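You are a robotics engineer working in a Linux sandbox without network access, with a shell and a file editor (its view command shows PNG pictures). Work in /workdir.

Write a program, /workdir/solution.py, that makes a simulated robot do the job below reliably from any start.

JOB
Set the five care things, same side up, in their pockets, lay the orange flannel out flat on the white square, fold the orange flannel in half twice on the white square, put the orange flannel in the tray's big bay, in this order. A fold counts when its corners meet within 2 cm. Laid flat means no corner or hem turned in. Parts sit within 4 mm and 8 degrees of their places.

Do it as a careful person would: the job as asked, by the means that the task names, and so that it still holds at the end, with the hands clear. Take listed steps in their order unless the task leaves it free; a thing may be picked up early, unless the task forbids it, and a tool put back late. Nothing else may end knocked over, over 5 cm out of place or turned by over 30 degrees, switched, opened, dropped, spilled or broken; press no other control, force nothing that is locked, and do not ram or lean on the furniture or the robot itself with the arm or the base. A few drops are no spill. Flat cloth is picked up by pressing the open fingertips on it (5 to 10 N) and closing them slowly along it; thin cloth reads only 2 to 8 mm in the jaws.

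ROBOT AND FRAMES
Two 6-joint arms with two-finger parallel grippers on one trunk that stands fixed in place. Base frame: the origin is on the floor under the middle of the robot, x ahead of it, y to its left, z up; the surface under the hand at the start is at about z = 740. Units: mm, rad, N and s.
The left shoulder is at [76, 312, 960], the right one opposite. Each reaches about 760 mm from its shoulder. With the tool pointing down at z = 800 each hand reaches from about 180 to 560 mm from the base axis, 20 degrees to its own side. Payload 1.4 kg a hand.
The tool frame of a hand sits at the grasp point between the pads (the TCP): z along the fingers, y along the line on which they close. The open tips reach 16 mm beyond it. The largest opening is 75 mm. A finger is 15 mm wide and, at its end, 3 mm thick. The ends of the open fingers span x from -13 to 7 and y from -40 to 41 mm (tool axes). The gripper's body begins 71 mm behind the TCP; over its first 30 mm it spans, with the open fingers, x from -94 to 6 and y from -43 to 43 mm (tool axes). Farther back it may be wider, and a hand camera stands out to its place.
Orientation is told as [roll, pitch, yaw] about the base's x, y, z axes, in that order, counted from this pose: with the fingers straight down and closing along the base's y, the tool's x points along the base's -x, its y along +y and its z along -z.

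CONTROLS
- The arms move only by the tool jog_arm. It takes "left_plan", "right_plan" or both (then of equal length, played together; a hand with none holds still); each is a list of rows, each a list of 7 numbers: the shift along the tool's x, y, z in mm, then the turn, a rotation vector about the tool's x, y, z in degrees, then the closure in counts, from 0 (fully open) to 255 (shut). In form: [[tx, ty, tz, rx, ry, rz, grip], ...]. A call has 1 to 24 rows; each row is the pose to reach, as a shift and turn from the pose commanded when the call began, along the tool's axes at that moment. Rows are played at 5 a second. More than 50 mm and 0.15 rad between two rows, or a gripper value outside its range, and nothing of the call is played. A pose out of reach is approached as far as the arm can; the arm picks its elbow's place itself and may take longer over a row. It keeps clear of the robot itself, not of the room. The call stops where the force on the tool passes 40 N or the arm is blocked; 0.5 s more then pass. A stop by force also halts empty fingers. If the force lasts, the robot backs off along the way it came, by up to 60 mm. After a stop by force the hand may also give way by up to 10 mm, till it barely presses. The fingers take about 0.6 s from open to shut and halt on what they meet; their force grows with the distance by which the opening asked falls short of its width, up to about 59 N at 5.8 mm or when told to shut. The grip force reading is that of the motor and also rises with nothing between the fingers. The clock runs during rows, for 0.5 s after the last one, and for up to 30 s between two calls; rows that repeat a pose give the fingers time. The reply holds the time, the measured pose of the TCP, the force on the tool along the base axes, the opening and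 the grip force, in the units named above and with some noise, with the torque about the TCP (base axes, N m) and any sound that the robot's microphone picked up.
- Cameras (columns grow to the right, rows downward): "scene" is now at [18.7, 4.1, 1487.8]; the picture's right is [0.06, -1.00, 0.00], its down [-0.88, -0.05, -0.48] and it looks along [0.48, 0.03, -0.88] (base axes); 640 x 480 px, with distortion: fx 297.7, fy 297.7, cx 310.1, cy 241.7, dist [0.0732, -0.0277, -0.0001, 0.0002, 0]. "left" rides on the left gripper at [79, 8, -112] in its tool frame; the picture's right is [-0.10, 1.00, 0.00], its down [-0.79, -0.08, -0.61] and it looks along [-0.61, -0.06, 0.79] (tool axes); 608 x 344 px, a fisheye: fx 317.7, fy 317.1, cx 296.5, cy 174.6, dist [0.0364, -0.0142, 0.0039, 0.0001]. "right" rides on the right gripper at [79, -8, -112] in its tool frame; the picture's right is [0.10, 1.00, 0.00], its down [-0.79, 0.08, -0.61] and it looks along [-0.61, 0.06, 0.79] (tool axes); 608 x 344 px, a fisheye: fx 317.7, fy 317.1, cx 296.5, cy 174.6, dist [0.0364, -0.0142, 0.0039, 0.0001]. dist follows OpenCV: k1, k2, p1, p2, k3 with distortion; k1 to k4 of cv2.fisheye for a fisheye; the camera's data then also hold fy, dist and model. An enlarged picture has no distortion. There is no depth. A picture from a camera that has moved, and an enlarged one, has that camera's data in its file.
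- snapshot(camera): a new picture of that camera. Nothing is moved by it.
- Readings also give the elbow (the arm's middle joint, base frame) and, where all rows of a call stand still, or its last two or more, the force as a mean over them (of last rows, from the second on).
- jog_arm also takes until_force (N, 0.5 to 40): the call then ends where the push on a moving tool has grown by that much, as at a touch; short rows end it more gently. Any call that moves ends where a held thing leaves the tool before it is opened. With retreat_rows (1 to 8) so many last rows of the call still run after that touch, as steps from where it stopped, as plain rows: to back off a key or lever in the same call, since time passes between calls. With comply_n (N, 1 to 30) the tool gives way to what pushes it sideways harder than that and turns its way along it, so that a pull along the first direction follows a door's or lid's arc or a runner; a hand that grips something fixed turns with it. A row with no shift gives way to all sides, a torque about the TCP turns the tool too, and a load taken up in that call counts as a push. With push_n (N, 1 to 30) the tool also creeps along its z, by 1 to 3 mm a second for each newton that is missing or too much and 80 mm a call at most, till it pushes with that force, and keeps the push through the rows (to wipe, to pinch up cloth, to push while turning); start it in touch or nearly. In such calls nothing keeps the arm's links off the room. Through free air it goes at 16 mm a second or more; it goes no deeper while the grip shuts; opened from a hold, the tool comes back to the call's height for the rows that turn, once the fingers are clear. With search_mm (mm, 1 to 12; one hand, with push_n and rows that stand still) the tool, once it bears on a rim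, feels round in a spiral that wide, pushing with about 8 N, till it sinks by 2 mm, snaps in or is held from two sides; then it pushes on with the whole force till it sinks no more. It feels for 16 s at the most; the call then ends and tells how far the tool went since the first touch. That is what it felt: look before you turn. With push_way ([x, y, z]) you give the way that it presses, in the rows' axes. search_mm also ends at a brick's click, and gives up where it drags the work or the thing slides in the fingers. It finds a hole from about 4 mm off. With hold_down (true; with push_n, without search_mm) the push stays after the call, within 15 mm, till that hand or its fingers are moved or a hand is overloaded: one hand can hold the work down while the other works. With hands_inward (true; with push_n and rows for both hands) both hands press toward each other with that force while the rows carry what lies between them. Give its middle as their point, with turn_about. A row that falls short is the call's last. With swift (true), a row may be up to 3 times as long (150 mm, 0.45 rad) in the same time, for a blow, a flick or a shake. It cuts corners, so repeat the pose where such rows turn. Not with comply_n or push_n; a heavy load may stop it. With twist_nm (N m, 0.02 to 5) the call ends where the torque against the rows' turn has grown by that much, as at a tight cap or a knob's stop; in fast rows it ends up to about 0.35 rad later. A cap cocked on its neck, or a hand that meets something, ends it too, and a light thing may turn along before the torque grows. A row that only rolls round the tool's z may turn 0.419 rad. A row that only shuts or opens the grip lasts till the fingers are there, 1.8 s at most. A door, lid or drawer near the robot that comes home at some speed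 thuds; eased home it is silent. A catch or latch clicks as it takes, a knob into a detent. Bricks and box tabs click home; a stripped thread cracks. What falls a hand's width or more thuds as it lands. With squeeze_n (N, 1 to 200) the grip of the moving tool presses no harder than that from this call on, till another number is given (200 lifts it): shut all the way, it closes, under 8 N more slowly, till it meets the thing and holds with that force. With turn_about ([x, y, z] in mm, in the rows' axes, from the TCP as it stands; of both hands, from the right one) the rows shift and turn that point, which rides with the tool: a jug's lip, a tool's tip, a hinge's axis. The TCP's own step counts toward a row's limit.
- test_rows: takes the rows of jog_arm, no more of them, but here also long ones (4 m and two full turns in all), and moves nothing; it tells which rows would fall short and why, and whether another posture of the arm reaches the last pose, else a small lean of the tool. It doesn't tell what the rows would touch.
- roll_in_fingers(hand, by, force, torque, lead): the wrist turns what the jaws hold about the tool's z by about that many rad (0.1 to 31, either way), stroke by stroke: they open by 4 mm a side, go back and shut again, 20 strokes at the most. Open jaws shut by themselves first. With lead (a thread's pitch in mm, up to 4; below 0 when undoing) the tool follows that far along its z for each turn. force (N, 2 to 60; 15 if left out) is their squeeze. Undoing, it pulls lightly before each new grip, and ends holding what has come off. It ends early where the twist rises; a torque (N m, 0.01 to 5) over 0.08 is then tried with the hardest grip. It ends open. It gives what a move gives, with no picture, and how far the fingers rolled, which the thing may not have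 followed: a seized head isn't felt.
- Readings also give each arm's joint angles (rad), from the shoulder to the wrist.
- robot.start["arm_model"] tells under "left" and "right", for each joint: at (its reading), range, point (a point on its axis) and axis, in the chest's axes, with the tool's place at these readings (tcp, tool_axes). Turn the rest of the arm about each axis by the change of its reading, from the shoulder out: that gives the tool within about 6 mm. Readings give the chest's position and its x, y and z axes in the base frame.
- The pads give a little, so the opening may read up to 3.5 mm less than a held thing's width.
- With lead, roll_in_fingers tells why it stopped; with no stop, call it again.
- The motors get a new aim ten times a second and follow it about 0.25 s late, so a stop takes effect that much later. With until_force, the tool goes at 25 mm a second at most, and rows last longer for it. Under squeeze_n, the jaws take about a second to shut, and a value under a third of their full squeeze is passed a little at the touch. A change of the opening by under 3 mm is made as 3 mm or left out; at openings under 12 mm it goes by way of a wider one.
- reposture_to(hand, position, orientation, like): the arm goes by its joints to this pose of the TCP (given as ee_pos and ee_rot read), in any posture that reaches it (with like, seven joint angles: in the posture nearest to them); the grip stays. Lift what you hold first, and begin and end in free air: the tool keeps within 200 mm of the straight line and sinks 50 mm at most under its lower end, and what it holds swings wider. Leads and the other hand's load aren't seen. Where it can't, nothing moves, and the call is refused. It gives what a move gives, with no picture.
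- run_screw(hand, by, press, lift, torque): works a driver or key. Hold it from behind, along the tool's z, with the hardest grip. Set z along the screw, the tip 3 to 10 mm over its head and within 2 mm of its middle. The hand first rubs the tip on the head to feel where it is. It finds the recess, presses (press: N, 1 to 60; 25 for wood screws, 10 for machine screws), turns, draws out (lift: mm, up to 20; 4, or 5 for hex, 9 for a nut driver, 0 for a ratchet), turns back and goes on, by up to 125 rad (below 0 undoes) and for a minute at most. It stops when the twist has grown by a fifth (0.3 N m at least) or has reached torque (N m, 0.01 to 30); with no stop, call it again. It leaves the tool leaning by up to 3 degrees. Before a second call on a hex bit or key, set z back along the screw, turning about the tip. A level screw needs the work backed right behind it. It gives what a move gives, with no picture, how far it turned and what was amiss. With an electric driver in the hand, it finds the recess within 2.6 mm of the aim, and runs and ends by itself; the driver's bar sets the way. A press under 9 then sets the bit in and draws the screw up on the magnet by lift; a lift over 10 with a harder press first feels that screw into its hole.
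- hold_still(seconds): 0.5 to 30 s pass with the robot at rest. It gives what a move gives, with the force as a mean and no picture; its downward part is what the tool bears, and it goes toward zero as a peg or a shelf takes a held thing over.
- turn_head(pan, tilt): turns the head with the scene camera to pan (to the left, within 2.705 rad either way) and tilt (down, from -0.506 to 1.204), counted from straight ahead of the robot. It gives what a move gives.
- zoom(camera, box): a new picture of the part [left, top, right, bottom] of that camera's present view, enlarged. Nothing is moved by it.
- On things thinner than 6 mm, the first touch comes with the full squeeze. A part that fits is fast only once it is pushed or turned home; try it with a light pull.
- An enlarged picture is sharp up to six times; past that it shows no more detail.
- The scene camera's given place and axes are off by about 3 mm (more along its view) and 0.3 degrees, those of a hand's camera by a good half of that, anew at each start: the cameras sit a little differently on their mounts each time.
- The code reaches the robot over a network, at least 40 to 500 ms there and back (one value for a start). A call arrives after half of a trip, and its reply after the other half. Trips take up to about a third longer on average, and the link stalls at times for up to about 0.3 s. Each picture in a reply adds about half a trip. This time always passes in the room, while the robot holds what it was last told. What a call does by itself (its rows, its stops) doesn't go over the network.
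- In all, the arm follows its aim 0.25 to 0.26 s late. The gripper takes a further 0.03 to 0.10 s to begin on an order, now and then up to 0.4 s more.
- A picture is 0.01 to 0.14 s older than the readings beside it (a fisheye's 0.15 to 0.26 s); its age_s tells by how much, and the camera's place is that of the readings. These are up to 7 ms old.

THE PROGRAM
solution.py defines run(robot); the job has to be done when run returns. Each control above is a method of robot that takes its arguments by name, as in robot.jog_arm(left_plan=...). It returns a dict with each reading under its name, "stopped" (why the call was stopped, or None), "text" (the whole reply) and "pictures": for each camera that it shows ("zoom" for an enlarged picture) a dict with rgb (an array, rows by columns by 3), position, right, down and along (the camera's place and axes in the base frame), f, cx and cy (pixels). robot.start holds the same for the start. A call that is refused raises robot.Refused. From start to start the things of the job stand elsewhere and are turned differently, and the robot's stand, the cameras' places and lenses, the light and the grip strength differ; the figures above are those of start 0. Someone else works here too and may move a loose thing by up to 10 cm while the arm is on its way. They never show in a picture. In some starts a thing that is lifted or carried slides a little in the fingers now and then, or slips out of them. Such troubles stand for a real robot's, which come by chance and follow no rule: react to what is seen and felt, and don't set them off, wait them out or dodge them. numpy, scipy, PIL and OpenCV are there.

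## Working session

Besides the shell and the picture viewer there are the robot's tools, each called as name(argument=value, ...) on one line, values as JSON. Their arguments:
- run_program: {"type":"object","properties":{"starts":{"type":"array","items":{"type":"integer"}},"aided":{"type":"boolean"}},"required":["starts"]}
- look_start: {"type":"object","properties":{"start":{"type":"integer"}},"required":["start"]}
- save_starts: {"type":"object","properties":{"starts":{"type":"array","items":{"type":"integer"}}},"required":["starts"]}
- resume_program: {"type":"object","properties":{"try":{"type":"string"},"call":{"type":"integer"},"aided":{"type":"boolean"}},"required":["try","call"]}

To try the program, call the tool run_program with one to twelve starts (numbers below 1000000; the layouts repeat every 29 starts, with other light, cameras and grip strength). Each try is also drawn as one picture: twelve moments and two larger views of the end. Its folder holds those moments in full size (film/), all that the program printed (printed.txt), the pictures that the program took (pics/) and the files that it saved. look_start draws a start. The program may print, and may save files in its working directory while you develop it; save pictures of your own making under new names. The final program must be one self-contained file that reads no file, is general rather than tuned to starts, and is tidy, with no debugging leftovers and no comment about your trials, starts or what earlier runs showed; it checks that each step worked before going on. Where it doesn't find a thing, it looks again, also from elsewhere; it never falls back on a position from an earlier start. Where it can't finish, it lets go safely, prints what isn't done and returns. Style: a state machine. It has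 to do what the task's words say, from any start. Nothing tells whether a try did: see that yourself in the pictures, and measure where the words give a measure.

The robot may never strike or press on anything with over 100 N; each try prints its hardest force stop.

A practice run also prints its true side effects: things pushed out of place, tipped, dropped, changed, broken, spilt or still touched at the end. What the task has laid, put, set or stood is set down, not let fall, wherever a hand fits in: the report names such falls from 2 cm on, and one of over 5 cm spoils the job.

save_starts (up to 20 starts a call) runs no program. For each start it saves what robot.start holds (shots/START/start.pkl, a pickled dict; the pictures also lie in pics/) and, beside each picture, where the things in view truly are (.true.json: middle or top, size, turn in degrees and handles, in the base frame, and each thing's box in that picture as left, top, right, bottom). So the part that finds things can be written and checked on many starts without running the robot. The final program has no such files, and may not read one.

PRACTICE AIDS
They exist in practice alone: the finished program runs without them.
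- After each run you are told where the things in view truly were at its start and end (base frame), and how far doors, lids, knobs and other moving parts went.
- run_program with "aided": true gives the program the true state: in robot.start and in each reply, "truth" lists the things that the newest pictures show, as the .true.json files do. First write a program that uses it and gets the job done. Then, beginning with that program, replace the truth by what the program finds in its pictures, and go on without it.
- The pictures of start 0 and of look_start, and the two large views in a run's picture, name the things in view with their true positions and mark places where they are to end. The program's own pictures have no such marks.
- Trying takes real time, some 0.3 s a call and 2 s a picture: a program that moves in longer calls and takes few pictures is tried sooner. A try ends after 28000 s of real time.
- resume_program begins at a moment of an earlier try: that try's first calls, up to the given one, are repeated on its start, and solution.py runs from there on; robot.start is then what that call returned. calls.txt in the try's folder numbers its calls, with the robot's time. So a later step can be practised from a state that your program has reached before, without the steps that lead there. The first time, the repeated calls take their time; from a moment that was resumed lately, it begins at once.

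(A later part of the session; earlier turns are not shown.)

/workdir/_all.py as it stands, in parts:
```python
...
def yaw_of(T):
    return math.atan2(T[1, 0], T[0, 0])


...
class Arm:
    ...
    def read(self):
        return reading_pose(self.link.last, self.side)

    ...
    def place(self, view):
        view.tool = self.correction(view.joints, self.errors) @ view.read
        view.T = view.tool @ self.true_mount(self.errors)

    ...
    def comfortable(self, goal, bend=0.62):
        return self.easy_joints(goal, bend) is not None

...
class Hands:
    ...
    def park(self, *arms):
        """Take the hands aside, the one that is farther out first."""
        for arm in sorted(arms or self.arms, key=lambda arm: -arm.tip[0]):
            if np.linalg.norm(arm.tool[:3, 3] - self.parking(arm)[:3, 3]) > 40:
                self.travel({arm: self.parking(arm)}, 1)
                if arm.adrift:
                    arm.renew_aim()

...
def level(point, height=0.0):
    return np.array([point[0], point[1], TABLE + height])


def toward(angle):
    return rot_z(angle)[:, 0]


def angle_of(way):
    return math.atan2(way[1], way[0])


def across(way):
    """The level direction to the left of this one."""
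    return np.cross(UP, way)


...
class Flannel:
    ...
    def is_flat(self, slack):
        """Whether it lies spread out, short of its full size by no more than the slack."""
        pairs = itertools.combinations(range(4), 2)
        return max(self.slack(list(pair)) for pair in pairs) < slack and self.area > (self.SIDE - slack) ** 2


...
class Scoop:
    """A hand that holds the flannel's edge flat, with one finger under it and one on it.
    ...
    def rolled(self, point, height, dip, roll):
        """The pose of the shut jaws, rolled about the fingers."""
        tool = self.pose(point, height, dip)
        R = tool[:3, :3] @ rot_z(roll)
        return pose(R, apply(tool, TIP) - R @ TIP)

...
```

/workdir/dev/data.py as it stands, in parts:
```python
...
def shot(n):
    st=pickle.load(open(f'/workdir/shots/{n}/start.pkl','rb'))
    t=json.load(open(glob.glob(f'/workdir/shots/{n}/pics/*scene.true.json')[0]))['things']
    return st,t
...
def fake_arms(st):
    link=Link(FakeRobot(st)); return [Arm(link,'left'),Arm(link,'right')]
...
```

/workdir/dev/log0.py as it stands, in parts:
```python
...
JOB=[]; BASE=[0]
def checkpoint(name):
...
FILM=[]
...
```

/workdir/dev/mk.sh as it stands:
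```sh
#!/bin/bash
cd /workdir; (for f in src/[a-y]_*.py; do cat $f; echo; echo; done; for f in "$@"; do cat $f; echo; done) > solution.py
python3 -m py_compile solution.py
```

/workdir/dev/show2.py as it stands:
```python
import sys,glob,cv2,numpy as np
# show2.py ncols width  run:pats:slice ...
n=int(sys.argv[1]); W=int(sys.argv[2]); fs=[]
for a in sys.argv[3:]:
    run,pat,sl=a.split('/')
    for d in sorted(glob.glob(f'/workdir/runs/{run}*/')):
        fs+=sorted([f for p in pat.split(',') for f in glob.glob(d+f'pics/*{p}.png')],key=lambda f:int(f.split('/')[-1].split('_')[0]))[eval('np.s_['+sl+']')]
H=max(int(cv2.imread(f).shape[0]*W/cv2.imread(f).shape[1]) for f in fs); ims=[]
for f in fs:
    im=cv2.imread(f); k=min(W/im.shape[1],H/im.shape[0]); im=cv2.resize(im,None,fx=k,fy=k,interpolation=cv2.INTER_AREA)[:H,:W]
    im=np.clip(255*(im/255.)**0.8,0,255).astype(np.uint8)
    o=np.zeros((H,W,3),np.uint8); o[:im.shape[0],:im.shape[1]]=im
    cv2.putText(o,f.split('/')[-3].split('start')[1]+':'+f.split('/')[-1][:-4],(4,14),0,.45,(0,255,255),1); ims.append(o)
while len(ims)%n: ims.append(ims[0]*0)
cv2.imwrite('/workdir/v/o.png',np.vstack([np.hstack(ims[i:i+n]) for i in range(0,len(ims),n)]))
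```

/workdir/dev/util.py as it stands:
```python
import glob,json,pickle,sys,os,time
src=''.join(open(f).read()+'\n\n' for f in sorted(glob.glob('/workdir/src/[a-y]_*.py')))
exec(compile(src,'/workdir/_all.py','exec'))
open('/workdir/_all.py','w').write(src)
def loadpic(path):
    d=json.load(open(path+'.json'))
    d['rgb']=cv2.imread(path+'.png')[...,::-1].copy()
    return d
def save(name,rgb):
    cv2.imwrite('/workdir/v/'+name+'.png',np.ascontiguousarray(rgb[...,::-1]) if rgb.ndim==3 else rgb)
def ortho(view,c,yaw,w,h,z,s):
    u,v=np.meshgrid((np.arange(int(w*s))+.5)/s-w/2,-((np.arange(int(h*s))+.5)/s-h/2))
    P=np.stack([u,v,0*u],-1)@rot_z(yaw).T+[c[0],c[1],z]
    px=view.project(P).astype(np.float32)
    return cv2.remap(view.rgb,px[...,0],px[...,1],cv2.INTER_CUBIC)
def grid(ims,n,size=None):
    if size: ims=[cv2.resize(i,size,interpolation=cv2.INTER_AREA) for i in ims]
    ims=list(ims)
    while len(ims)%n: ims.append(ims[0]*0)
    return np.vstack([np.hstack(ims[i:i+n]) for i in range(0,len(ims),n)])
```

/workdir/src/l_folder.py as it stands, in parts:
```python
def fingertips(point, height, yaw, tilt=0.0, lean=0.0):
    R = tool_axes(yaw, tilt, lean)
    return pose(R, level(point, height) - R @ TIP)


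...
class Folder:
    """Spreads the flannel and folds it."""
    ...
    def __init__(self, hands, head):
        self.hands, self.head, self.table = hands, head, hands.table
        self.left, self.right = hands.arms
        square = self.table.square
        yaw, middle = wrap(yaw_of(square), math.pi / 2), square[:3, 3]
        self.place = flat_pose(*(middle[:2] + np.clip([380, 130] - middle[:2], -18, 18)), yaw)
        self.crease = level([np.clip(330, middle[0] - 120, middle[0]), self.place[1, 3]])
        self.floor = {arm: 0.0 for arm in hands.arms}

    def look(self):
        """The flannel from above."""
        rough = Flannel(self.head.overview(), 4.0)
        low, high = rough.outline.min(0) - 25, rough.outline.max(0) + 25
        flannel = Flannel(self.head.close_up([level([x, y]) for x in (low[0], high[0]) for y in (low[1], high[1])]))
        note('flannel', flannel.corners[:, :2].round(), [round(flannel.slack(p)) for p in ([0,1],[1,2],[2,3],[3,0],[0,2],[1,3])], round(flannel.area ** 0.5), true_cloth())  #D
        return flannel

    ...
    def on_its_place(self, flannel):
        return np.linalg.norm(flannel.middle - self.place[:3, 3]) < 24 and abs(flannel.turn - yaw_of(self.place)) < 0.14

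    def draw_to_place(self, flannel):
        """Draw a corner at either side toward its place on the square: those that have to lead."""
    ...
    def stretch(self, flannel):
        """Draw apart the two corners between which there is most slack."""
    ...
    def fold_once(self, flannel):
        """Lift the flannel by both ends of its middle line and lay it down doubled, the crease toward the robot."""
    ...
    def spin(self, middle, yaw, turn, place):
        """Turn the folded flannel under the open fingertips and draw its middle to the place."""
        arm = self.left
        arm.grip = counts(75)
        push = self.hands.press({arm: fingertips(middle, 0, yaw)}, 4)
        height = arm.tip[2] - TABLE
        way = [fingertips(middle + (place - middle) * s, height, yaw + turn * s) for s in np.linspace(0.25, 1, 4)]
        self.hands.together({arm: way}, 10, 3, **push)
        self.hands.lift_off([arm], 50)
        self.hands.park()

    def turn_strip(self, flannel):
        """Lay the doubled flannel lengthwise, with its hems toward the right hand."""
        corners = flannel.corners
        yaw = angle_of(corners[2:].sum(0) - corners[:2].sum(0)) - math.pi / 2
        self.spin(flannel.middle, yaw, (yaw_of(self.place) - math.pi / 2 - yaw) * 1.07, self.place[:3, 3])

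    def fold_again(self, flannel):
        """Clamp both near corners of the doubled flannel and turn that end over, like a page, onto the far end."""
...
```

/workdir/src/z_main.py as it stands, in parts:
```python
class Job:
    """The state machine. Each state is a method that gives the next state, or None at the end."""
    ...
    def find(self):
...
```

```bash
cd /workdir && cat dev/log0.py dev/c1.py dev/c2.py dev/t11.py src/z_main.py dev/main.py dev/m.sh
```

```text
import pickle, io
LOG=[]; NOTES=[]
_call=Link.call
def _logged(self,name,**k):
    r=_call(self,name,**k)
    rec={a:b for a,b in r.items() if a!='pictures'}
    if r.get('pictures'):
        rec['pictures']={c:{a:b for a,b in p.items() if a!='rgb'} for c,p in r['pictures'].items()}
    LOG.append((name,k,rec))
    return r
Link.call=_logged
def note(*a):
    NOTES.append(f'[{len(LOG)}] '+' '.join(str(np.round(x,2).tolist()) if isinstance(x,(np.ndarray,np.floating,float)) else str(x) for x in a))
def dump(robot,extra=None):
    open('notes.txt','w').write('\n'.join(NOTES)+'\n')
    pickle.dump(({a:b for a,b in robot.start.items() if a!='pictures'},LOG,extra),open('log.pkl','wb'))
def guarded(body):
    def run(robot):
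        try: body(robot)
        except Exception:
            import traceback; note(traceback.format_exc()); print('EXC')
        finally: dump(robot)
    return run
def truth_of(r,name):
    return [t for t in r['truth'] if name in t['name']]
def last_truth():
    for n,k,r in LOG[::-1]:
        if r.get('truth') and r.get('pictures'): return r['truth']
def true_miss(p):
    t=last_truth()
    if not t: return ''
    key=p.kind.name.split()[-1]; tray=[x for x in t if 'care tray' in x['name']]
    c=[x for x in t if key in x['name'] and 'goal' not in x['name']]
    if not c or not tray: return 'no truth'
    T=flat_pose(*tray[0]['centre'][:2],math.radians(tray[0]['yaw']))
    m=min((apply(inverse(T),x['centre'])-[*p.leg.pocket,POCKET_FLOOR+p.kind.height/2] for x in c),key=np.linalg.norm)
    return 'TRUE '+str(m.round(1))
def true_cloth():
    t=last_truth(); c=[x for x in t or [] if 'orange' in x['name'] and 'own_corners' in x]
    if not c: return ''
    C=np.array(c[0]['own_corners']); g=lambda i,j:(C[j]-C[i])[:2].round().astype(int).tolist()
    if np.linalg.norm(C[0]-C[2])<90: return f'TRUE2 max {max(np.linalg.norm(a-b) for a in C for b in C):.0f} rel {g(0,1)} {g(0,2)} {g(0,3)} at {C[0].round().tolist()}'
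    if np.linalg.norm(C[0]-C[1])<70: return f'TRUE1 gaps {g(0,1)} {g(3,2)} at {C[[0,3]].round().tolist()}'
    return 'TRUE '+str(C[:,:2].round().astype(int).tolist())
JOB=[]; BASE=[0]
def checkpoint(name):
    job=JOB[0]; robot=job.link.robot; job.link.robot=None
    import sys,types
    class P(pickle.Pickler):
        def persistent_id(s,o):
            if isinstance(o,Kind): return ('kind',KINDS.index(o.upright),o.upright.lying.index(o) if o is not o.upright else -1)
        def reducer_override(s,o):
            if type(o).__name__ in globals() and globals()[type(o).__name__] is type(o) and hasattr(o,'__dict__') and type(o).__name__!='Rotation':
                return (types.SimpleNamespace,(),{**o.__dict__,'_cls':type(o).__name__})
            return NotImplemented
    P(open(f'ck_{name}.pkl','wb')).dump(job); job.link.robot=robot; note('checkpoint',name,BASE[0]+len(LOG))
def resume(robot,path):
    import types
    class U(pickle.Unpickler):
        def persistent_load(s,p): return KINDS[p[1]] if p[2]<0 else KINDS[p[1]].lying[p[2]]
        def find_class(s,m,n): return Box if n=='SimpleNamespace' else super().find_class(m,n)
    class Box:
        def __setstate__(s,d): d=dict(d); s.__class__=globals()[d.pop('_cls')]; s.__dict__.update(d)
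    job=U(open(path,'rb')).load(); job.link.robot=robot; JOB[:]=[job]; return job
def snap(p,r=110):
    JOB[0].head.close_up([level(p)+[x,y,0] for x in (-r*.75,r*.75) for y in (-r,r)]); note('snap',true_cloth())
def variant(first):
    import glob,os
    return int(os.path.basename(sorted(glob.glob('/workdir/runs/*'))[-1])[:3])-first
def own():
    JOB[0].head.overview()
    return np.array([x for x in last_truth() if 'orange' in x['name'] and 'own_corners' in x][0]['own_corners'])
def tipshot(arm,r=40):
    v=arm.picture(); u=v.project(arm.tip[None])[0]
    JOB[0].link.call('zoom',camera=arm.side,box=[int(u[0]-r*4/3),int(u[1]-r),int(u[0]+r*4/3),int(u[1]+r)])
def let_go(self):
    L=self.left; L.set_opening(24,4,2); L.move(shifted(L.tool,[-22,0,6]),shifted(L.tool,[-25,0,50]),step=8); self.hands.park()
FILM=[]
def resume_any(robot,pattern):
    import glob
    p=np.array(list(robot.start['pictures'].values())[0]['position']); best=None
    for path in glob.glob('/workdir/runs/'+pattern):
        j=resume(robot,path); d=np.linalg.norm((inverse(j.head.error)@j.head.wide.T)[:3,3]-p)
        if best is None or d<best[0]: best=(d,path)
    note('resumed',best[1][14:],best[0]); return resume(robot,best[1])
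def peek(arm,p,r=80):
    v=arm.picture(); u=v.project(np.array(p)[None])[0]; u=np.clip(u,[r,r],[608-r,344-r])
    JOB[0].link.call('zoom',camera=arm.side,box=[int(u[0]-r),int(u[1]-r),int(u[0]+r),int(u[1]+r)])
def wall(arm,p,along,name,r=60):
    v=arm.picture(); u=v.project(np.array(p)[None]+UP*8)[0]; u=np.clip(u,[r,r],[608-r,344-r])
    z=View(JOB[0].link.call('zoom',camera=arm.side,box=[int(u[0]-r),int(u[1]-r),int(u[0]+r),int(u[1]+r)])['pictures']['zoom'])
    z.T=v.T@inverse(v.read@v.mount)@z.T
    G=p+np.arange(-36,36,.25)[None,:,None]*along+np.arange(26,-10,-.25)[:,None,None]*UP
    im=np.ascontiguousarray(from_above(z,z.rgb,G)); im[104,::20]=255; im[100:108,::40]=255; im[::4,144]=255
    cv2.imwrite(f'w_{name}.png',im[...,::-1])
@guarded
def run(robot):
    j=Job(robot); JOB[:]=[j]; j.find(); f=j.folder=Folder(j.hands,j.head)
    for i in range(7):
        fl=f.look()
        if not f.on_its_place(fl): f.draw_to_place(fl)
        elif not fl.is_flat(8): f.stretch(fl)
        else: break
        j.hands.park()
    checkpoint('flat')
    f.fold_once(fl); fl=f.look(); checkpoint('f1')
    f.turn_strip(fl); fl=f.look(); checkpoint('turned'); f.fold_again(fl); f.look(); checkpoint('f2')
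@guarded
def run(robot):
    j=resume_any(robot,'074_*/ck_turned.pkl'); f=j.folder; FILM.append(1)
    f.fold_again(f.look()); f.look()
exec(open('/workdir/dev/data.py').read())
arms=fake_arms(shot(15)[0])
L,R=arms if not hasattr(arms,'arms') else arms.arms
print(np.degrees(R.kin.range).round())
def rolled(S,p,h,dip,roll):
    T=S.pose(p,h,dip); tip=apply(T,TIP); Rm=T[:3,:3]@rot_z(roll); return pose(Rm,tip-Rm@TIP)
for cy in (100,150,200):
 for th in (0,20,40):
  al=toward(math.radians(th)); way=across(al); c=level([380,cy])
  for sense in (1,-1):
    out=[]
    for arm,h,sd in ((R,angle_of(way),-1),(L,angle_of(-way),1)):
      best=None
      for side in (sd,-sd):
        S=Scoop(arm,h,side); p=c+way*arm.sign*42
        sg=np.sign(np.cross(UP,al*sense)@toward(h))
        for tot in range(180,60,-10):
          dips=[]
          for s in np.linspace(0,1,7):
            d=next((d for d in np.arange(.5 if s in(0,1) else .2,1.0,.05) if arm.comfortable(rolled(S,p-al*sense*96*math.cos(math.pi*s),96*math.sin(math.pi*s),d,sg*math.radians(tot)*s),.5)),None)
            dips.append(d)
          if None not in dips: break
        else: continue
        if best is None or tot>best[0]: best=(tot,side,np.round(dips,2).tolist())
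      out.append(best)
    print(cy,th,sense,*out)
class Job:
    """The state machine. Each state is a method that gives the next state, or None at the end."""

    LIMITS = {"find": 4, "plan": 60, "troubles": 14}

    def __init__(self, robot):
        self.link = Link(robot)
        self.head, self.hands = Head(self.link), Hands(self.link, None)
        self.table = self.survey = self.step = self.tray_home = None
        self.counts, self.drawn = {}, np.zeros(3)
        self.steps = ["set the care things in their pockets", "lay the flannel out flat", "fold the flannel once",
                      "fold the flannel again", "put the flannel in the bay"]

    def count(self, what, limit, complaint):
        self.counts[what] = self.counts.get(what, 0) + 1
        if self.counts[what] > limit:
            raise Stuck(complaint)

    def run(self):
        state = self.find
        while state:
            note('STATE', state.__name__, self.link.last['time_s'])  #D
            try:
                state = state()
            except Stuck as reason:
                print(f"Not done: {'; '.join(self.steps)} ({reason}).")
                state = None

    def find(self):
        self.count("find", 3, "the tray or the square is not to be found")
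        self.hands.park()
        fixtures = self.head.find_fixtures()
        if fixtures is None:
            return self.find
        self.table = self.hands.table = Table(*fixtures)
        self.survey = Survey(self.head, self.table)
        self.survey.all()
        for arm in self.hands.arms:
            self.hands.calibrate(arm)
        return self.plan

    def look(self):
        self.hands.park()
        self.survey.all()
        return self.plan

    def plan(self):
        self.count("plan", 26, "too many tries")
        things = [thing for thing in self.table.things if not thing.pocket]
        if not things:
            if len(self.table.things) == sum(len(kind.pockets) for kind in KINDS):
                return self.put_tray_back
            self.count("missing", 3, "a care thing is not to be found")
            return self.look
        things.sort(key=lambda thing: KINDS.index(thing.kind.upright))
        self.step = Planner(self.table, self.hands.arms).next_step(things)
        if self.step is None:
            self.count("no way", 2, "a care thing is out of reach")
            return self.look
        self.hands.park(*[arm for arm in self.hands.arms if arm is not self.step.arm])
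        return self.carry if isinstance(self.step, Leg) else self.drag

    def carry(self):
        leg = self.step
        note('LEG', leg.thing.kind.name, leg.arm.side, leg.grasps[0].tilt, leg.grasps[0].across, leg.pocket, leg.thing.T[:2, 3], leg.goal[:2, 3], leg.cost)  #D
        porter = Porter(self.hands, leg)
        try:
            porter.run()
        except Trouble as trouble:
            note('TROUBLE', trouble)  #D
            if porter.hold is None:
                self.table.mishaps.append((porter.origin[:2, 3], leg.headings[0]))
            porter.give_up()
        return self.look

    def drag(self):
        drag, table = self.step, self.table
        note('DRAG', drag.thing and drag.thing.kind.name, drag.on_top, drag.arm.side, drag.tool[:3, 3], drag.tool[:3, 2], drag.shift, drag.outcome[:2, 3])  #D
        if drag.thing:
            table.mishaps.append((drag.thing.T[:2, 3], None))
            drag.thing.sure = False
        try:
            if drag.on_top:
                self.hands.draw([drag], 5)
            else:
                self.hands.shove(drag)
        except Trouble as trouble:
            note('TROUBLE', trouble)  #D
            return self.look
        if drag.thing:
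            drag.thing.T = drag.outcome
            return self.look
        before = table.tray
        table.move_tray(drag.outcome)
        self.look()
        self.drawn += table.tray[:3, 3] - before[:3, 3]
        return self.plan

    def put_tray_back(self):
        if np.linalg.norm(self.drawn) > 25:
            self.step = Planner(self.table, self.hands.arms).tray_back(-self.drawn)
            if self.step:
                return self.drag
            note('CANNOT RESTORE', self.drawn)  #D
        self.steps.pop(0)
        return None


class Stuck(Exception):
    """The job can't be finished."""


def run(robot):
    Job(robot).run()
run=guarded(run)
#!/bin/bash
# m.sh regex run...
re=$1; shift
for r in "$@"; do for d in /workdir/runs/$r*/; do echo "== $(basename $d)"; grep -v "^ " $d/notes.txt | grep -E "$re" | sed -E 's/flannel \[\[[^T]*\]\] \[[^T]*\] /fl /; s/array//g; s/([0-9]\.[0-9])[0-9]+/\1/g; s/\.0([^0-9])/\1/g; s/, +/,/g; s/ None//' | cut -c1-170; done; done
```

```bash
cd /workdir && cat src/b_kin.py && sed -n 1,120p src/g_plan.py
```

```text
class Kinematics:
    """One arm's chain of six turning joints, in the base frame."""

    def __init__(self, start, side):
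        model = start["arm_model"][side]
        self.used = [i for i, axis in enumerate(model["axis"]) if np.linalg.norm(axis) > 0.5]
        u, _, vt = np.linalg.svd(np.array(start["chest axes"], float).T)
        chest = pose(u @ vt, start["chest position"])
        self.at = np.array(model["at"])[self.used]
        self.range = np.array(model["range"])[self.used]
        self.points = apply(chest, np.array(model["point"])[self.used])
        self.axes = np.array([unit(a) for a in np.array(model["axis"])[self.used]]) @ chest[:3, :3].T
        u, _, vt = np.linalg.svd(np.array(model["tool_axes"], float).T)
        self.home = chest @ pose(u @ vt, model["tcp"])
        self.foot = self.points[0, :2]
        self.wrist = self.points[4] + self.axes[4] * ((self.points[5] - self.points[4]) @ self.axes[4])
        self.wrist_sense = np.sign(self.axes[1] @ np.cross(self.axes[4], self.axes[5]))

    def chain(self, q):
        """The tool's pose, and each joint's point and axis, at the joint angles q."""
        T, points, axes = np.eye(4), [], []
        for angle, point, axis in zip(q - self.at, self.points, self.axes):
            points.append(apply(T, point))
            axes.append(T[:3, :3] @ axis)
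            R = rot(axis * angle)
            T = T @ pose(R, point - R @ point)
        return T @ self.home, np.array(points), np.array(axes)

    def forward(self, q):
        return self.chain(q)[0]

    def jacobian(self, q):
        T, points, axes = self.chain(q)
        return T, np.hstack([np.cross(axes, T[:3, 3] - points), axes]).T

    def solve(self, goal, excess=0.0):
        """The joint angles that reach the pose with the elbow up, or None. The second to fourth
        joints are parallel, and the last two meet in the wrist."""
        (a1, n, a3, a4, a5, a6), (p1, p2, p3, p4) = self.axes, self.points[:4]
        move = goal @ inverse(self.home)
        wrist = apply(move, self.wrist)
        d1 = angle_about(a1, self.wrist - p1, wrist - p1)
        back = rot(-a1 * d1)
        R, wrist = back @ move[:3, :3], p1 + back @ (wrist - p1)
        d5 = (math.asin(np.clip(n @ R @ a6, -1, 1)) - math.asin(n @ a6)) * self.wrist_sense
        R5 = rot(a5 * d5)
        pitch = angle_about(n, R5 @ a6, R @ a6)
        Rn = rot(n * pitch)
        d6 = angle_about(a6, a5, R5.T @ Rn.T @ R @ a5)
        span = wrist - Rn @ (self.wrist - p4) - p2
        upper, fore = p3 - p2, p4 - p3
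        cosine = (span @ span - upper @ upper - fore @ fore) / (2 * math.sqrt((upper @ upper) * (fore @ fore)))
        if abs(cosine) > 1:
            return None
        bend = math.acos(cosine) - angle_about(n, upper, fore)
        d2 = angle_about(n, upper + rot(n * bend) @ fore, span)
        q = self.at + [d1, d2, bend * (n @ a3), (pitch - d2 - bend) * (n @ a4), d5, d6]
        middle = self.range.mean(1)
        q = middle + wrap(q - middle)
        return q if self.within(q, -excess) else None

    def within(self, q, margin):
        return (q > self.range[:, 0] + margin).all() and (q < self.range[:, 1] - margin).all()


def angle_about(axis, a, b):
    """The turn about the axis that takes a toward b."""
    cross = (a[1] * b[2] - a[2] * b[1], a[2] * b[0] - a[0] * b[2], a[0] * b[1] - a[1] * b[0])
    return math.atan2(axis @ cross, a @ b - (a @ axis) * (b @ axis))


def reading_pose(reply, side):
    R = Rotation.from_euler("xyz", reply[side + "_ee_rot"]).as_matrix() @ TOOL_DOWN
    return pose(R, reply[side + "_ee_pos"])


def tool_axes(yaw, tilt=0.0, lean=0.0):
    """Fingers down, turned by yaw, then pointed forward by tilt and to the left by lean."""
    return rot_z(yaw) @ rot([lean, 0, 0]) @ rot([0, -tilt, 0]) @ TOOL_DOWN
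PAD = np.array([1.5, 0.0, 9.0])
PLATFORM_EDGE, PLATFORM_TOP = 160.0, 895.0
HAND_BODY = np.array([[x, y, z] for x in (-94, -40, 13) for y in (-60, -30, 0, 30, 60) for z in (-68, -100)]
                     + [[x, y, z] for x in (60, 102) for y in (-28, 0, 28) for z in (-95, -135)]
                     + [[x, y, z] for x in (-85, -5) for y in (-40, 40) for z in (-130, -170)], float)
FINGER_SKIN = np.array([[x, y, z] for z, back, thick in ((16, -2, 3), (8, -8, 4), (0, -14, 5), (-12, -22, 9),
                                                        (-25, -31, 14), (-45, -46, 20))
                        for x in (6.5, (6.5 + back) / 2, back) for y in (0, thick)], float)


def hand_points(opening):
    finger = FINGER_SKIN + [0, opening / 2, 0]
    return np.vstack([finger, finger * [1, -1, 1], HAND_BODY])


class Thing:
    """One care thing: its kind, its pose, the pocket that it sits in, if any, and whether it was well seen."""

    def __init__(self, kind, T, pocket=None, sure=False):
        self.kind, self.T, self.pocket, self.sure = kind, T, pocket, sure

    def covers(self, point, margin=0.0):
        return plan_distance(apply(inverse(self.T), point), self.kind.size, self.kind.corner) < margin


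class Table:
    """What is known to lie on the table."""

    def __init__(self, tray, square):
        self.tray, self.square, self.things = tray, square, []
        self.cloth, self.bay_empty, self.mishaps = None, True, []

    def pocket_pose(self, pocket):
        return self.tray @ pose(np.eye(3), [*pocket, POCKET_FLOOR])

    def free_pockets(self, kind):
        return [p for p in kind.pockets if all(thing.pocket != p for thing in self.things)]

    def move_tray(self, tray):
        for thing in self.things:
            thing.T = tray @ inverse(self.tray) @ thing.T if thing.pocket else thing.T
        self.tray = tray

    def on_tray(self, point):
        return plan_distance(apply(inverse(self.tray), point), TRAY_SIZE, 8) < 0

    def solids(self, points, skip):
        """For each solid on the table but the skipped ones: how far the points are beside it, and its top."""
        blocks = [(thing.T, thing.kind.size, thing.kind.corner) for thing in self.things if thing not in skip]
        for T, size, corner in blocks + ([] if self.cloth is None or "cloth" in skip else [(*self.cloth, 0.0)]):
            yield plan_distance((points - T[:3, 3]) @ rot_z(yaw_of(T)), size, corner), T[2, 3] + size[2]
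        if "tray" not in skip:
            local = apply(inverse(self.tray), points)
            outside = plan_distance(local, TRAY_SIZE, 8)
            yield np.maximum(outside, -plan_distance(local - BAY_CENTRE, BAY_SIZE, 0)), TABLE + TRAY_TOP
            yield outside, TABLE + BAY_FLOOR
        yield points[..., 0] - PLATFORM_EDGE, PLATFORM_TOP

    def clearance(self, points, *skip):
        """How far the nearest of the points is from the table and all solids."""
        gaps = [np.maximum(beside, points[:, 2] - top).min() for beside, top in self.solids(points, skip)]
        return min(points[:, 2].min() - TABLE, *gaps)

    def room(self, points, *skip):
        """How far the nearest of the points is, sideways, from all solids."""
        return min(beside.min() for beside, _ in self.solids(points, skip))

    def lifts(self, points, margin, *skip):
        """By how much each set of points has to be raised to clear everything by the margin."""
        lifts = [np.where(beside < margin + 4, top - points[..., 2], -np.inf).max(-1)
                 for beside, top in self.solids(points, skip)]
        return np.max(lifts + [TABLE - points[..., 2].min(-1)], 0) + margin


class Grasp:
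    """A way to hold a thing: the jaws close across one of its two level axes and are tilted about it."""

    TILTS = (0.0, 0.12, -0.12, 0.24, -0.24, 0.36, -0.36, 0.46, 0.54, 0.62, 0.7, 0.77, 0.84)
    SPARE_TO_TAKE, SPARE_TO_LEAVE, BACK = 21.0, 9.0, 45.0

    def __init__(self, kind, across, tilt, height=None, turns=(0.0, math.pi)):
        self.kind, self.across, self.tilt, self.turns = kind, across, tilt, np.array(turns)
        self.width, self.height = kind.size[across], height or kind.grip
        self.key = (id(kind), across, tilt, self.height, turns)

    @classmethod
    def pairs(cls, kind, after):
        """The grasps to take a thing with, each with the same hold as it is when the thing is left.
        One that lies on its side is set upright by tilting the jaws through a right angle."""
        if after is not kind:
            return [(cls(kind, 0, sense * tilt, turns=(turn,)), cls(after, kind.across, sense * (tilt - math.pi / 2), after.height / 2))
                    for sense, turn in ((1, math.pi), (-1, 0.0)) for tilt in (0.72, 0.785, 0.85)]
        sides = (0, 1) if kind is ERASER else (0,)
        return [(grasp, grasp) for grasp in (cls(kind, across, tilt) for tilt in cls.TILTS for across in sides)]

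    def headings(self, arm, T):
        if self.kind.round:
            return arm.bearing(T[:3, 3]) + np.radians([0, 20, -20, 45, -45, 70, -70, 90, -90])
        return yaw_of(T) + (1 - self.across) * math.pi / 2 + self.turns

    def tool(self, T, heading, back=0.0, rise=0.0):
        R = tool_axes(heading, self.tilt)
        return pose(R, apply(T, [0, 0, self.height]) + UP * rise - R @ (PAD + [0, 0, back]))

    def cost(self, table, arm, thing, T, heading, leaving):
        """How awkward it is to take or leave the thing at the pose T; None if it can't be done."""
        tool, on_tray = self.tool(T, heading), table.on_tray(T[:3, 3])
        q = arm.easy_joints(tool, 0.75 if on_tray and leaving else 0.55)
        away = self.tool(T, heading, self.BACK, 10)
        if q is None or any(arm.easy_joints(goal, 0.5) is None for goal in (away, shifted(tool, UP * 45))):
            return None
        points = hand_points(self.width + (self.SPARE_TO_LEAVE if leaving else self.SPARE_TO_TAKE))
        gap = min(table.clearance(apply(goal, points), thing) for goal in (shifted(tool, UP * 9 * on_tray), away))
        if gap < 3:
            return None
        roll = wrap(heading - arm.bearing(T[:3, 3]))
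        mishaps = sum(1.5 if abs(wrap(heading - way)) < 0.2 else 0.7
                      for place, way in table.mishaps if way is not None and np.linalg.norm(place - T[:2, 3]) < 20)
        return mishaps + 0.15 * roll ** 2 + (8 if on_tray else 3) * max(0, 1.15 - q[2]) ** 2 + (max(0, 12 - gap) / 7) ** 2
```

```bash
cd /workdir && cat > dev/t12.py <<'E'
exec(open('/workdir/dev/data.py').read())
arms=fake_arms(shot(15)[0])
L,R=arms
for cx,cy in ((365,130),(365,190),(380,160),(380,220),(430,160)):
 for th in (-30,-20,-10,0):
    al=toward(math.radians(th)); way=across(al); c=level([cx,cy])
    out=[]
    for arm,h in ((R,angle_of(way)),(L,angle_of(-way))):
        S=Scoop(arm,h,1); p=c+way*arm.sign*42
        for tot in range(180,60,-10):
          dips=[]
          for s in np.linspace(0,1,7):
            d=next((d for d in np.arange(.5 if s in(0,1) else .2,1.0,.05) if arm.comfortable(S.rolled(p-al*96*math.cos(math.pi*s),96*math.sin(math.pi*s),d,-arm.sign*min(math.radians(tot),math.pi*s)),.5)),None)
            dips.append(d)
          if None not in dips: out.append((tot,np.round(dips,2).tolist())); break
        else: out.append(None)
    print(cx,cy,th,*out)
E
dev/mk.sh dev/log0.py src/z_main.py dev/c2.py; python3 dev/t12.py
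```

```text
365 130 -30 (180, [0.5, 0.25, 0.2, 0.2, 0.2, 0.2, 0.5]) (150, [0.5, 0.45, 0.5, 0.6, 0.6, 0.6, 0.6])
365 130 -20 (180, [0.5, 0.3, 0.2, 0.2, 0.2, 0.2, 0.5]) (150, [0.5, 0.25, 0.35, 0.4, 0.4, 0.4, 0.5])
365 130 -10 (180, [0.5, 0.35, 0.2, 0.2, 0.2, 0.2, 0.5]) (140, [0.5, 0.2, 0.2, 0.2, 0.2, 0.25, 0.5])
365 130 0 (180, [0.5, 0.3, 0.2, 0.2, 0.2, 0.2, 0.5]) (120, [0.5, 0.2, 0.2, 0.2, 0.2, 0.2, 0.5])
365 190 -30 (180, [0.5, 0.2, 0.2, 0.2, 0.2, 0.2, 0.5]) (160, [0.5, 0.55, 0.65, 0.7, 0.75, 0.7, 0.65])
365 190 -20 (180, [0.5, 0.2, 0.2, 0.2, 0.2, 0.2, 0.5]) (160, [0.5, 0.4, 0.45, 0.55, 0.55, 0.55, 0.5])
365 190 -10 (180, [0.5, 0.25, 0.2, 0.2, 0.2, 0.2, 0.5]) (150, [0.5, 0.25, 0.3, 0.35, 0.35, 0.35, 0.5])
365 190 0 (180, [0.5, 0.25, 0.2, 0.2, 0.2, 0.2, 0.5]) (140, [0.5, 0.2, 0.2, 0.2, 0.2, 0.2, 0.5])
380 160 -30 (180, [0.5, 0.2, 0.2, 0.2, 0.2, 0.2, 0.5]) (150, [0.5, 0.55, 0.65, 0.7, 0.75, 0.7, 0.7])
380 160 -20 (180, [0.5, 0.25, 0.2, 0.2, 0.2, 0.2, 0.5]) (150, [0.5, 0.35, 0.45, 0.5, 0.5, 0.5, 0.5])
380 160 -10 (180, [0.5, 0.25, 0.2, 0.2, 0.2, 0.2, 0.5]) (140, [0.5, 0.2, 0.25, 0.3, 0.3, 0.3, 0.5])
380 160 0 (180, [0.5, 0.25, 0.2, 0.2, 0.2, 0.2, 0.5]) (130, [0.5, 0.2, 0.2, 0.2, 0.2, 0.2, 0.5])
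380 220 -30 (180, [0.5, 0.2, 0.2, 0.2, 0.2, 0.2, 0.5]) (160, [0.55, 0.65, 0.75, 0.85, 0.85, 0.8, 0.75])
380 220 -20 (180, [0.5, 0.2, 0.2, 0.2, 0.2, 0.2, 0.5]) (160, [0.5, 0.5, 0.6, 0.65, 0.7, 0.65, 0.6])
380 220 -10 (180, [0.5, 0.2, 0.2, 0.2, 0.2, 0.2, 0.5]) (150, [0.5, 0.35, 0.4, 0.45, 0.5, 0.45, 0.5])
380 220 0 (180, [0.5, 0.2, 0.2, 0.2, 0.2, 0.2, 0.5]) (150, [0.5, 0.2, 0.25, 0.25, 0.3, 0.3, 0.5])
430 160 -30 (180, [0.5, 0.2, 0.2, 0.2, 0.2, 0.2, 0.5]) None
430 160 -20 (180, [0.5, 0.2, 0.2, 0.2, 0.2, 0.2, 0.5]) (140, [0.5, 0.5, 0.6, 0.65, 0.7, 0.75, 0.75])
430 160 -10 (180, [0.5, 0.2, 0.2, 0.2, 0.2, 0.2, 0.5]) (140, [0.5, 0.3, 0.35, 0.4, 0.45, 0.45, 0.5])
430 160 0 (160, [0.5, 0.2, 0.2, 0.2, 0.2, 0.2, 0.5]) (130, [0.5, 0.2, 0.2, 0.2, 0.2, 0.25, 0.5])
```

```bash
cd /workdir && python3 - <<'E'
import re
p='src/l_folder.py'; s=open(p).read()
s=s.replace('''        way = [fingertips(middle + (place - middle) * s, height, yaw + turn * s) for s in np.linspace(0.25, 1, 4)]
''','''        way = [fingertips(middle + (place - middle) * s, height, yaw + turn * s) for s in np.linspace(0.25, 1, 4)]
        way += [fingertips(place, height, yaw + turn + math.copysign(more, turn)) for more in (0.25, -0.05)]
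''')
s=s.replace('''        self.spin(flannel.middle, yaw, (yaw_of(self.place) - math.pi / 2 - yaw) * 1.07, self.place[:3, 3])''','''        self.spin(flannel.middle, yaw, -0.2 - math.pi / 2 - yaw, self.strip_place)''')
s=s.replace('''        self.floor = {arm: 0.0 for arm in hands.arms}
''','''        self.strip_place = level([self.place[0, 3], middle[1] + 28])
        self.floor = {arm: 0.0 for arm in hands.arms}
''')
open(p,'w').write(s)
E
cat > dev/c1.py <<'E'
@guarded
def run(robot):
    j=Job(robot); JOB[:]=[j]; j.find(); f=j.folder=Folder(j.hands,j.head)
    for i in range(7):
        fl=f.look()
        if not f.on_its_place(fl): f.draw_to_place(fl)
        elif not fl.is_flat(8): f.stretch(fl)
        else: break
        j.hands.park()
    checkpoint('flat')
    f.fold_once(fl); fl=f.look(); checkpoint('f1')
    f.turn_strip(fl); fl=f.look(); checkpoint('turned'); FILM.append(1); f.fold_again(fl); f.look(); checkpoint('f2')
E
dev/mk.sh dev/log0.py src/z_main.py dev/c1.py
```

```text
(no output)
```

run_program(starts=[15,4,13], aided=true)

```text
start 15: the program ran to its end; ended at 239 s after 96 calls; force stops 0; side effects: flannel is still touched; picture: runs/095_start15/film.png
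truly, at the start (base frame, mm): wooden care tray middle [622.0, -261.0, 751.0], turned 1.0 degrees; small wax tin middle [664.0, 293.0, 753.0], turned 147.0 degrees; crepe eraser middle [370.0, -285.0, 754.0], turned 175.0 degrees; small wax tin middle [589.0, -452.0, 753.0], turned -141.0 degrees; cream jar middle [394.0, 445.0, 764.0], turned 52.0 degrees; welt brush middle [529.0, 436.0, 758.0], turned -124.0 degrees; orange flannel middle [541.0, 135.0, 749.0], its own corners [[448.0, 49.0, 741.0], [583.0, -20.0, 743.0], [638.0, 222.0, 741.0], [496.0, 286.0, 741.0]], 57% lying open; white square top [397.0, 130.0, 740.0], turned -90.0 degrees; tray's big bay top [556.0, -262.0, 745.0], turned 1.0 degrees
truly, at the end (base frame, mm): wooden care tray middle [622.0, -261.0, 751.0], turned 1.0 degrees; small wax tin middle [664.0, 293.0, 753.0], turned 147.0 degrees; small wax tin middle [589.0, -452.0, 753.0], turned -141.0 degrees; cream jar middle [394.0, 445.0, 764.0], turned 52.0 degrees; welt brush middle [529.0, 436.0, 758.0], turned -124.0 degrees; orange flannel middle [395.0, 114.0, 742.0], its own corners [[418.0, -35.0, 741.0], [420.0, -24.0, 743.0], [475.0, 226.0, 742.0], [483.0, 218.0, 741.0]], 52% lying open; white square top [397.0, 130.0, 740.0], turned -90.0 degrees; tray's big bay top [556.0, -262.0, 745.0], turned 1.0 degrees
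EXC

start 4: the program ran to its end; ended at 201 s after 93 calls; force stops 0; side effects: flannel is still touched; picture: runs/095_start4/film.png
truly, at the start (base frame, mm): wooden care tray middle [354.0, -139.0, 751.0], turned 3.0 degrees; small wax tin middle [333.0, 392.0, 753.0], turned 168.0 degrees; crepe eraser middle [528.0, -440.0, 754.0], turned -10.0 degrees; small wax tin middle [594.0, -219.0, 753.0], turned 47.0 degrees; cream jar middle [470.0, 468.0, 764.0], turned 61.0 degrees; welt brush middle [637.0, 397.0, 758.0], turned 140.0 degrees; orange flannel middle [491.0, 135.0, 749.0], its own corners [[398.0, 49.0, 741.0], [533.0, -20.0, 743.0], [588.0, 222.0, 741.0], [446.0, 286.0, 741.0]], 57% lying open; white square top [347.0, 130.0, 740.0], turned -90.0 degrees; tray's big bay top [288.0, -142.0, 745.0], turned 3.0 degrees
truly, at the end (base frame, mm): wooden care tray middle [354.0, -139.0, 751.0], turned 3.0 degrees; small wax tin middle [333.0, 392.0, 753.0], turned 168.0 degrees; crepe eraser middle [528.0, -440.0, 754.0], turned -10.0 degrees; small wax tin middle [594.0, -219.0, 753.0], turned 47.0 degrees; welt brush middle [637.0, 397.0, 758.0], turned 140.0 degrees; orange flannel middle [365.0, 146.0, 743.0], its own corners [[249.0, 54.0, 741.0], [270.0, 69.0, 744.0], [494.0, 122.0, 743.0], [499.0, 119.0, 741.0]], 51% lying open; white square top [347.0, 130.0, 740.0], turned -90.0 degrees; tray's big bay top [288.0, -142.0, 745.0], turned 3.0 degrees
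EXC

start 13: the program ran to its end; ended at 222 s after 93 calls; force stops 0; side effects: flannel is still touched; picture: runs/095_start13/film.png
truly, at the start (base frame, mm): wooden care tray middle [493.0, -165.0, 751.0], turned -156.0 degrees; small wax tin middle [672.0, 387.0, 753.0], turned 102.0 degrees; crepe eraser middle [744.0, -374.0, 754.0], turned 64.0 degrees; small wax tin middle [438.0, -421.0, 753.0], turned -173.0 degrees; cream jar middle [372.0, 411.0, 764.0], turned 15.0 degrees; welt brush middle [428.0, 522.0, 758.0], turned -73.0 degrees; orange flannel middle [541.0, 185.0, 749.0], its own corners [[448.0, 99.0, 741.0], [583.0, 30.0, 743.0], [638.0, 272.0, 741.0], [496.0, 336.0, 741.0]], 57% lying open; white square top [397.0, 180.0, 740.0], turned -90.0 degrees; tray's big bay top [554.0, -138.0, 745.0], turned -156.0 degrees
truly, at the end (base frame, mm): wooden care tray middle [493.0, -165.0, 751.0], turned -156.0 degrees; small wax tin middle [672.0, 387.0, 753.0], turned 102.0 degrees; crepe eraser middle [744.0, -374.0, 754.0], turned 64.0 degrees; small wax tin middle [438.0, -421.0, 753.0], turned -173.0 degrees; cream jar middle [372.0, 411.0, 764.0], turned 15.0 degrees; orange flannel middle [378.0, 192.0, 743.0], its own corners [[277.0, 81.0, 741.0], [307.0, 92.0, 743.0], [514.0, 195.0, 742.0], [510.0, 196.0, 741.0]], 50% lying open; white square top [397.0, 180.0, 740.0], turned -90.0 degrees; tray's big bay top [554.0, -138.0, 745.0], turned -156.0 degrees
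EXC
```

```bash
cd /workdir && for s in 15 4 13; do tail -n 14 runs/095_start$s/notes.txt | cut -c1-200; done
```

```text
                                                                         ~~~~~~~~~~~~^^^^
  File "solution.py", line 2247, in fold_again
    scoops[0].touch_down(self.hands, hem - way * 18, 28)
    ~~~~~~~~~~~~~~~~~~~~^^^^^^^^^^^^^^^^^^^^^^^^^^^^^^^^
  File "solution.py", line 2009, in touch_down
    hands.press({self.arm: self.pose(point, 0, opening=gape)}, 2)
    ~~~~~~~~~~~^^^^^^^^^^^^^^^^^^^^^^^^^^^^^^^^^^^^^^^^^^^^^^^^^^
  File "solution.py", line 1533, in press
    self.travel({arm: shifted(tools[arm], UP * 12)}, 3)
    ~~~~~~~~~~~^^^^^^^^^^^^^^^^^^^^^^^^^^^^^^^^^^^^^^^^
  File "solution.py", line 1509, in travel
    raise Trouble(stopped)
<run_path>.Trouble: a row fell short

    ~~~~~~~~~~~^^^^^^^^^^^^^^^^^^^^^^^^^^^^^^^^^^^^^^^^^^^^^^^^^^
  File "solution.py", line 1533, in press
    self.travel({arm: shifted(tools[arm], UP * 12)}, 3)
    ~~~~~~~~~~~^^^^^^^^^^^^^^^^^^^^^^^^^^^^^^^^^^^^^^^^
  File "solution.py", line 1504, in travel
    *way, end = self.way_to(arm, goal, height)
                ~~~~~~~~~~~^^^^^^^^^^^^^^^^^^^
  File "solution.py", line 1496, in way_to
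    a, b = arm.need_joints(first), arm.need_joints(last)
                                   ~~~~~~~~~~~~~~~^^^^^^
  File "solution.py", line 715, in need_joints
    raise Trouble(f"the {self.side} hand does not reach {np.round(goal[:3, 3])}")
<run_path>.Trouble: the right hand does not reach [288.  37. 772.]

    ~~~~~~~~~~~^^^^^^^^^^^^^^^^^^^^^^^^^^^^^^^^^^^^^^^^^^^^^^^^^^
  File "solution.py", line 1533, in press
    self.travel({arm: shifted(tools[arm], UP * 12)}, 3)
    ~~~~~~~~~~~^^^^^^^^^^^^^^^^^^^^^^^^^^^^^^^^^^^^^^^^
  File "solution.py", line 1504, in travel
    *way, end = self.way_to(arm, goal, height)
                ~~~~~~~~~~~^^^^^^^^^^^^^^^^^^^
  File "solution.py", line 1496, in way_to
    a, b = arm.need_joints(first), arm.need_joints(last)
                                   ~~~~~~~~~~~~~~~^^^^^^
  File "solution.py", line 715, in need_joints
    raise Trouble(f"the {self.side} hand does not reach {np.round(goal[:3, 3])}")
<run_path>.Trouble: the right hand does not reach [320.  75. 772.]
```

```bash
cd /workdir && dev/m.sh 'flannel|pressed|uneven|check' 095 | cut -c1-150; python3 dev/show2.py 3 420 095_start15/zoom/-2: 095_start4/zoom/-2: 095_start13/zoom/-2:
```

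```text
== 095_start13
[40] fl 178 TRUE [[448,99],[583,30],[638,272],[496,336]]
[44] pressed (([5.9,9.4,6.8]),([-1.4,-1.8,3.8])) (([ 0.5,-0.4,-0.1]),([-0.4,-0,1.5]))
[53] fl 250 TRUE [[257,45],[514,39],[514,294],[263,302]]
[53] checkpoint flat 53
[59] pressed (([-0.6,-1.5,4.8]),([ 0.5,-0.7,10.7]))
[61] pressed (([-2.2,-0.5,0.1]),([-1.4,2.4,10.  ]))
[67] uneven 21.4 2.3
[68] uneven -3.5 2.3
[81] fl 175 TRUE1 gaps [10,7] [-1,6] at [[428,22,741],[440,280,741]]
[81] checkpoint f1 81
[83] pressed (([-0.4,-0.4,3.7]),([-0.8,0.2,0.7]))
[91] fl 169 TRUE1 gaps [29,11] [3,-2] at [[271,87,741],[509,195,741]]
[91] checkpoint turned 91
[93] pressed (([ 3.9,-5,3.5]),([-0.7,0.9,5.1]))
== 095_start15
[40] fl 183 TRUE [[448,49],[583,-20],[638,222],[496,286]]
[44] pressed (([4.1,5.5 ,8.7]),([-1.8,-1.6,3.9])) (([-0.2,-0.6,0.7]),([-0.6,0.1,0.9]))
[53] fl 251 TRUE [[261,8],[518,-13],[535,241],[284,267]]
[53] checkpoint flat 53
[59] pressed (([-0,-0.7,6.4]),([-0.5,-1.4,10.8]))
[61] pressed (([-1.6,-0.6,-6.9]),([-1.5,2.2,8.9]))
[67] uneven 0.5 2.0
[68] uneven -7.9 2.4
[81] fl 174 TRUE1 gaps [0,11] [-11,5] at [[441,-8,741],[430,254,741]]
[81] checkpoint f1 81
[83] pressed (([-1.1,0.6,0.4]),([-0.6,0.  ,1.1 ]))
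[91] fl 176 TRUE1 gaps [2,12] [-8,8] at [[417,-31,741],[483,218,741]]
[91] checkpoint turned 91
[94] pressed (([-0.4,-3.3,-2.7 ]),([-0.6,1.4,5.3]))
== 095_start4
[40] fl 183 TRUE [[398,49],[533,-20],[588,222],[446,286]]
[44] pressed (([1.5,0.9,3]),([-2.5,-2.3,2.2 ])) (([-1.1,0.7,1.4]),([-0.3,-0,0.7]))
[53] fl 250 TRUE [[247,12],[503,4],[500,258],[247,264]]
[53] checkpoint flat 53
[59] pressed (([-1.3,-1.6 ,2.3]),([-1.4,-1.5,9.2]))
[61] pressed (([-1.8,0.5 ,-2.7]),([-0.3,2.8,10.5 ]))
[64] uneven 3 2.4
[65] uneven -17.8 2.4
[79] fl 176 TRUE1 gaps [-1,3] [-11,4] at [[441,7,741],[438,262,741]]
[79] checkpoint f1 79
[81] pressed (([-0.5,-0.4,0.7]),([-0.6,0.1,0.8]))
[90] fl 172 TRUE1 gaps [21,15] [-5,4] at [[245,61,741],[497,117,741]]
[90] checkpoint turned 90
[93] pressed (([ 1.3 ,-4.5,1.9]),([-0.5,1.1,4.9]))
```

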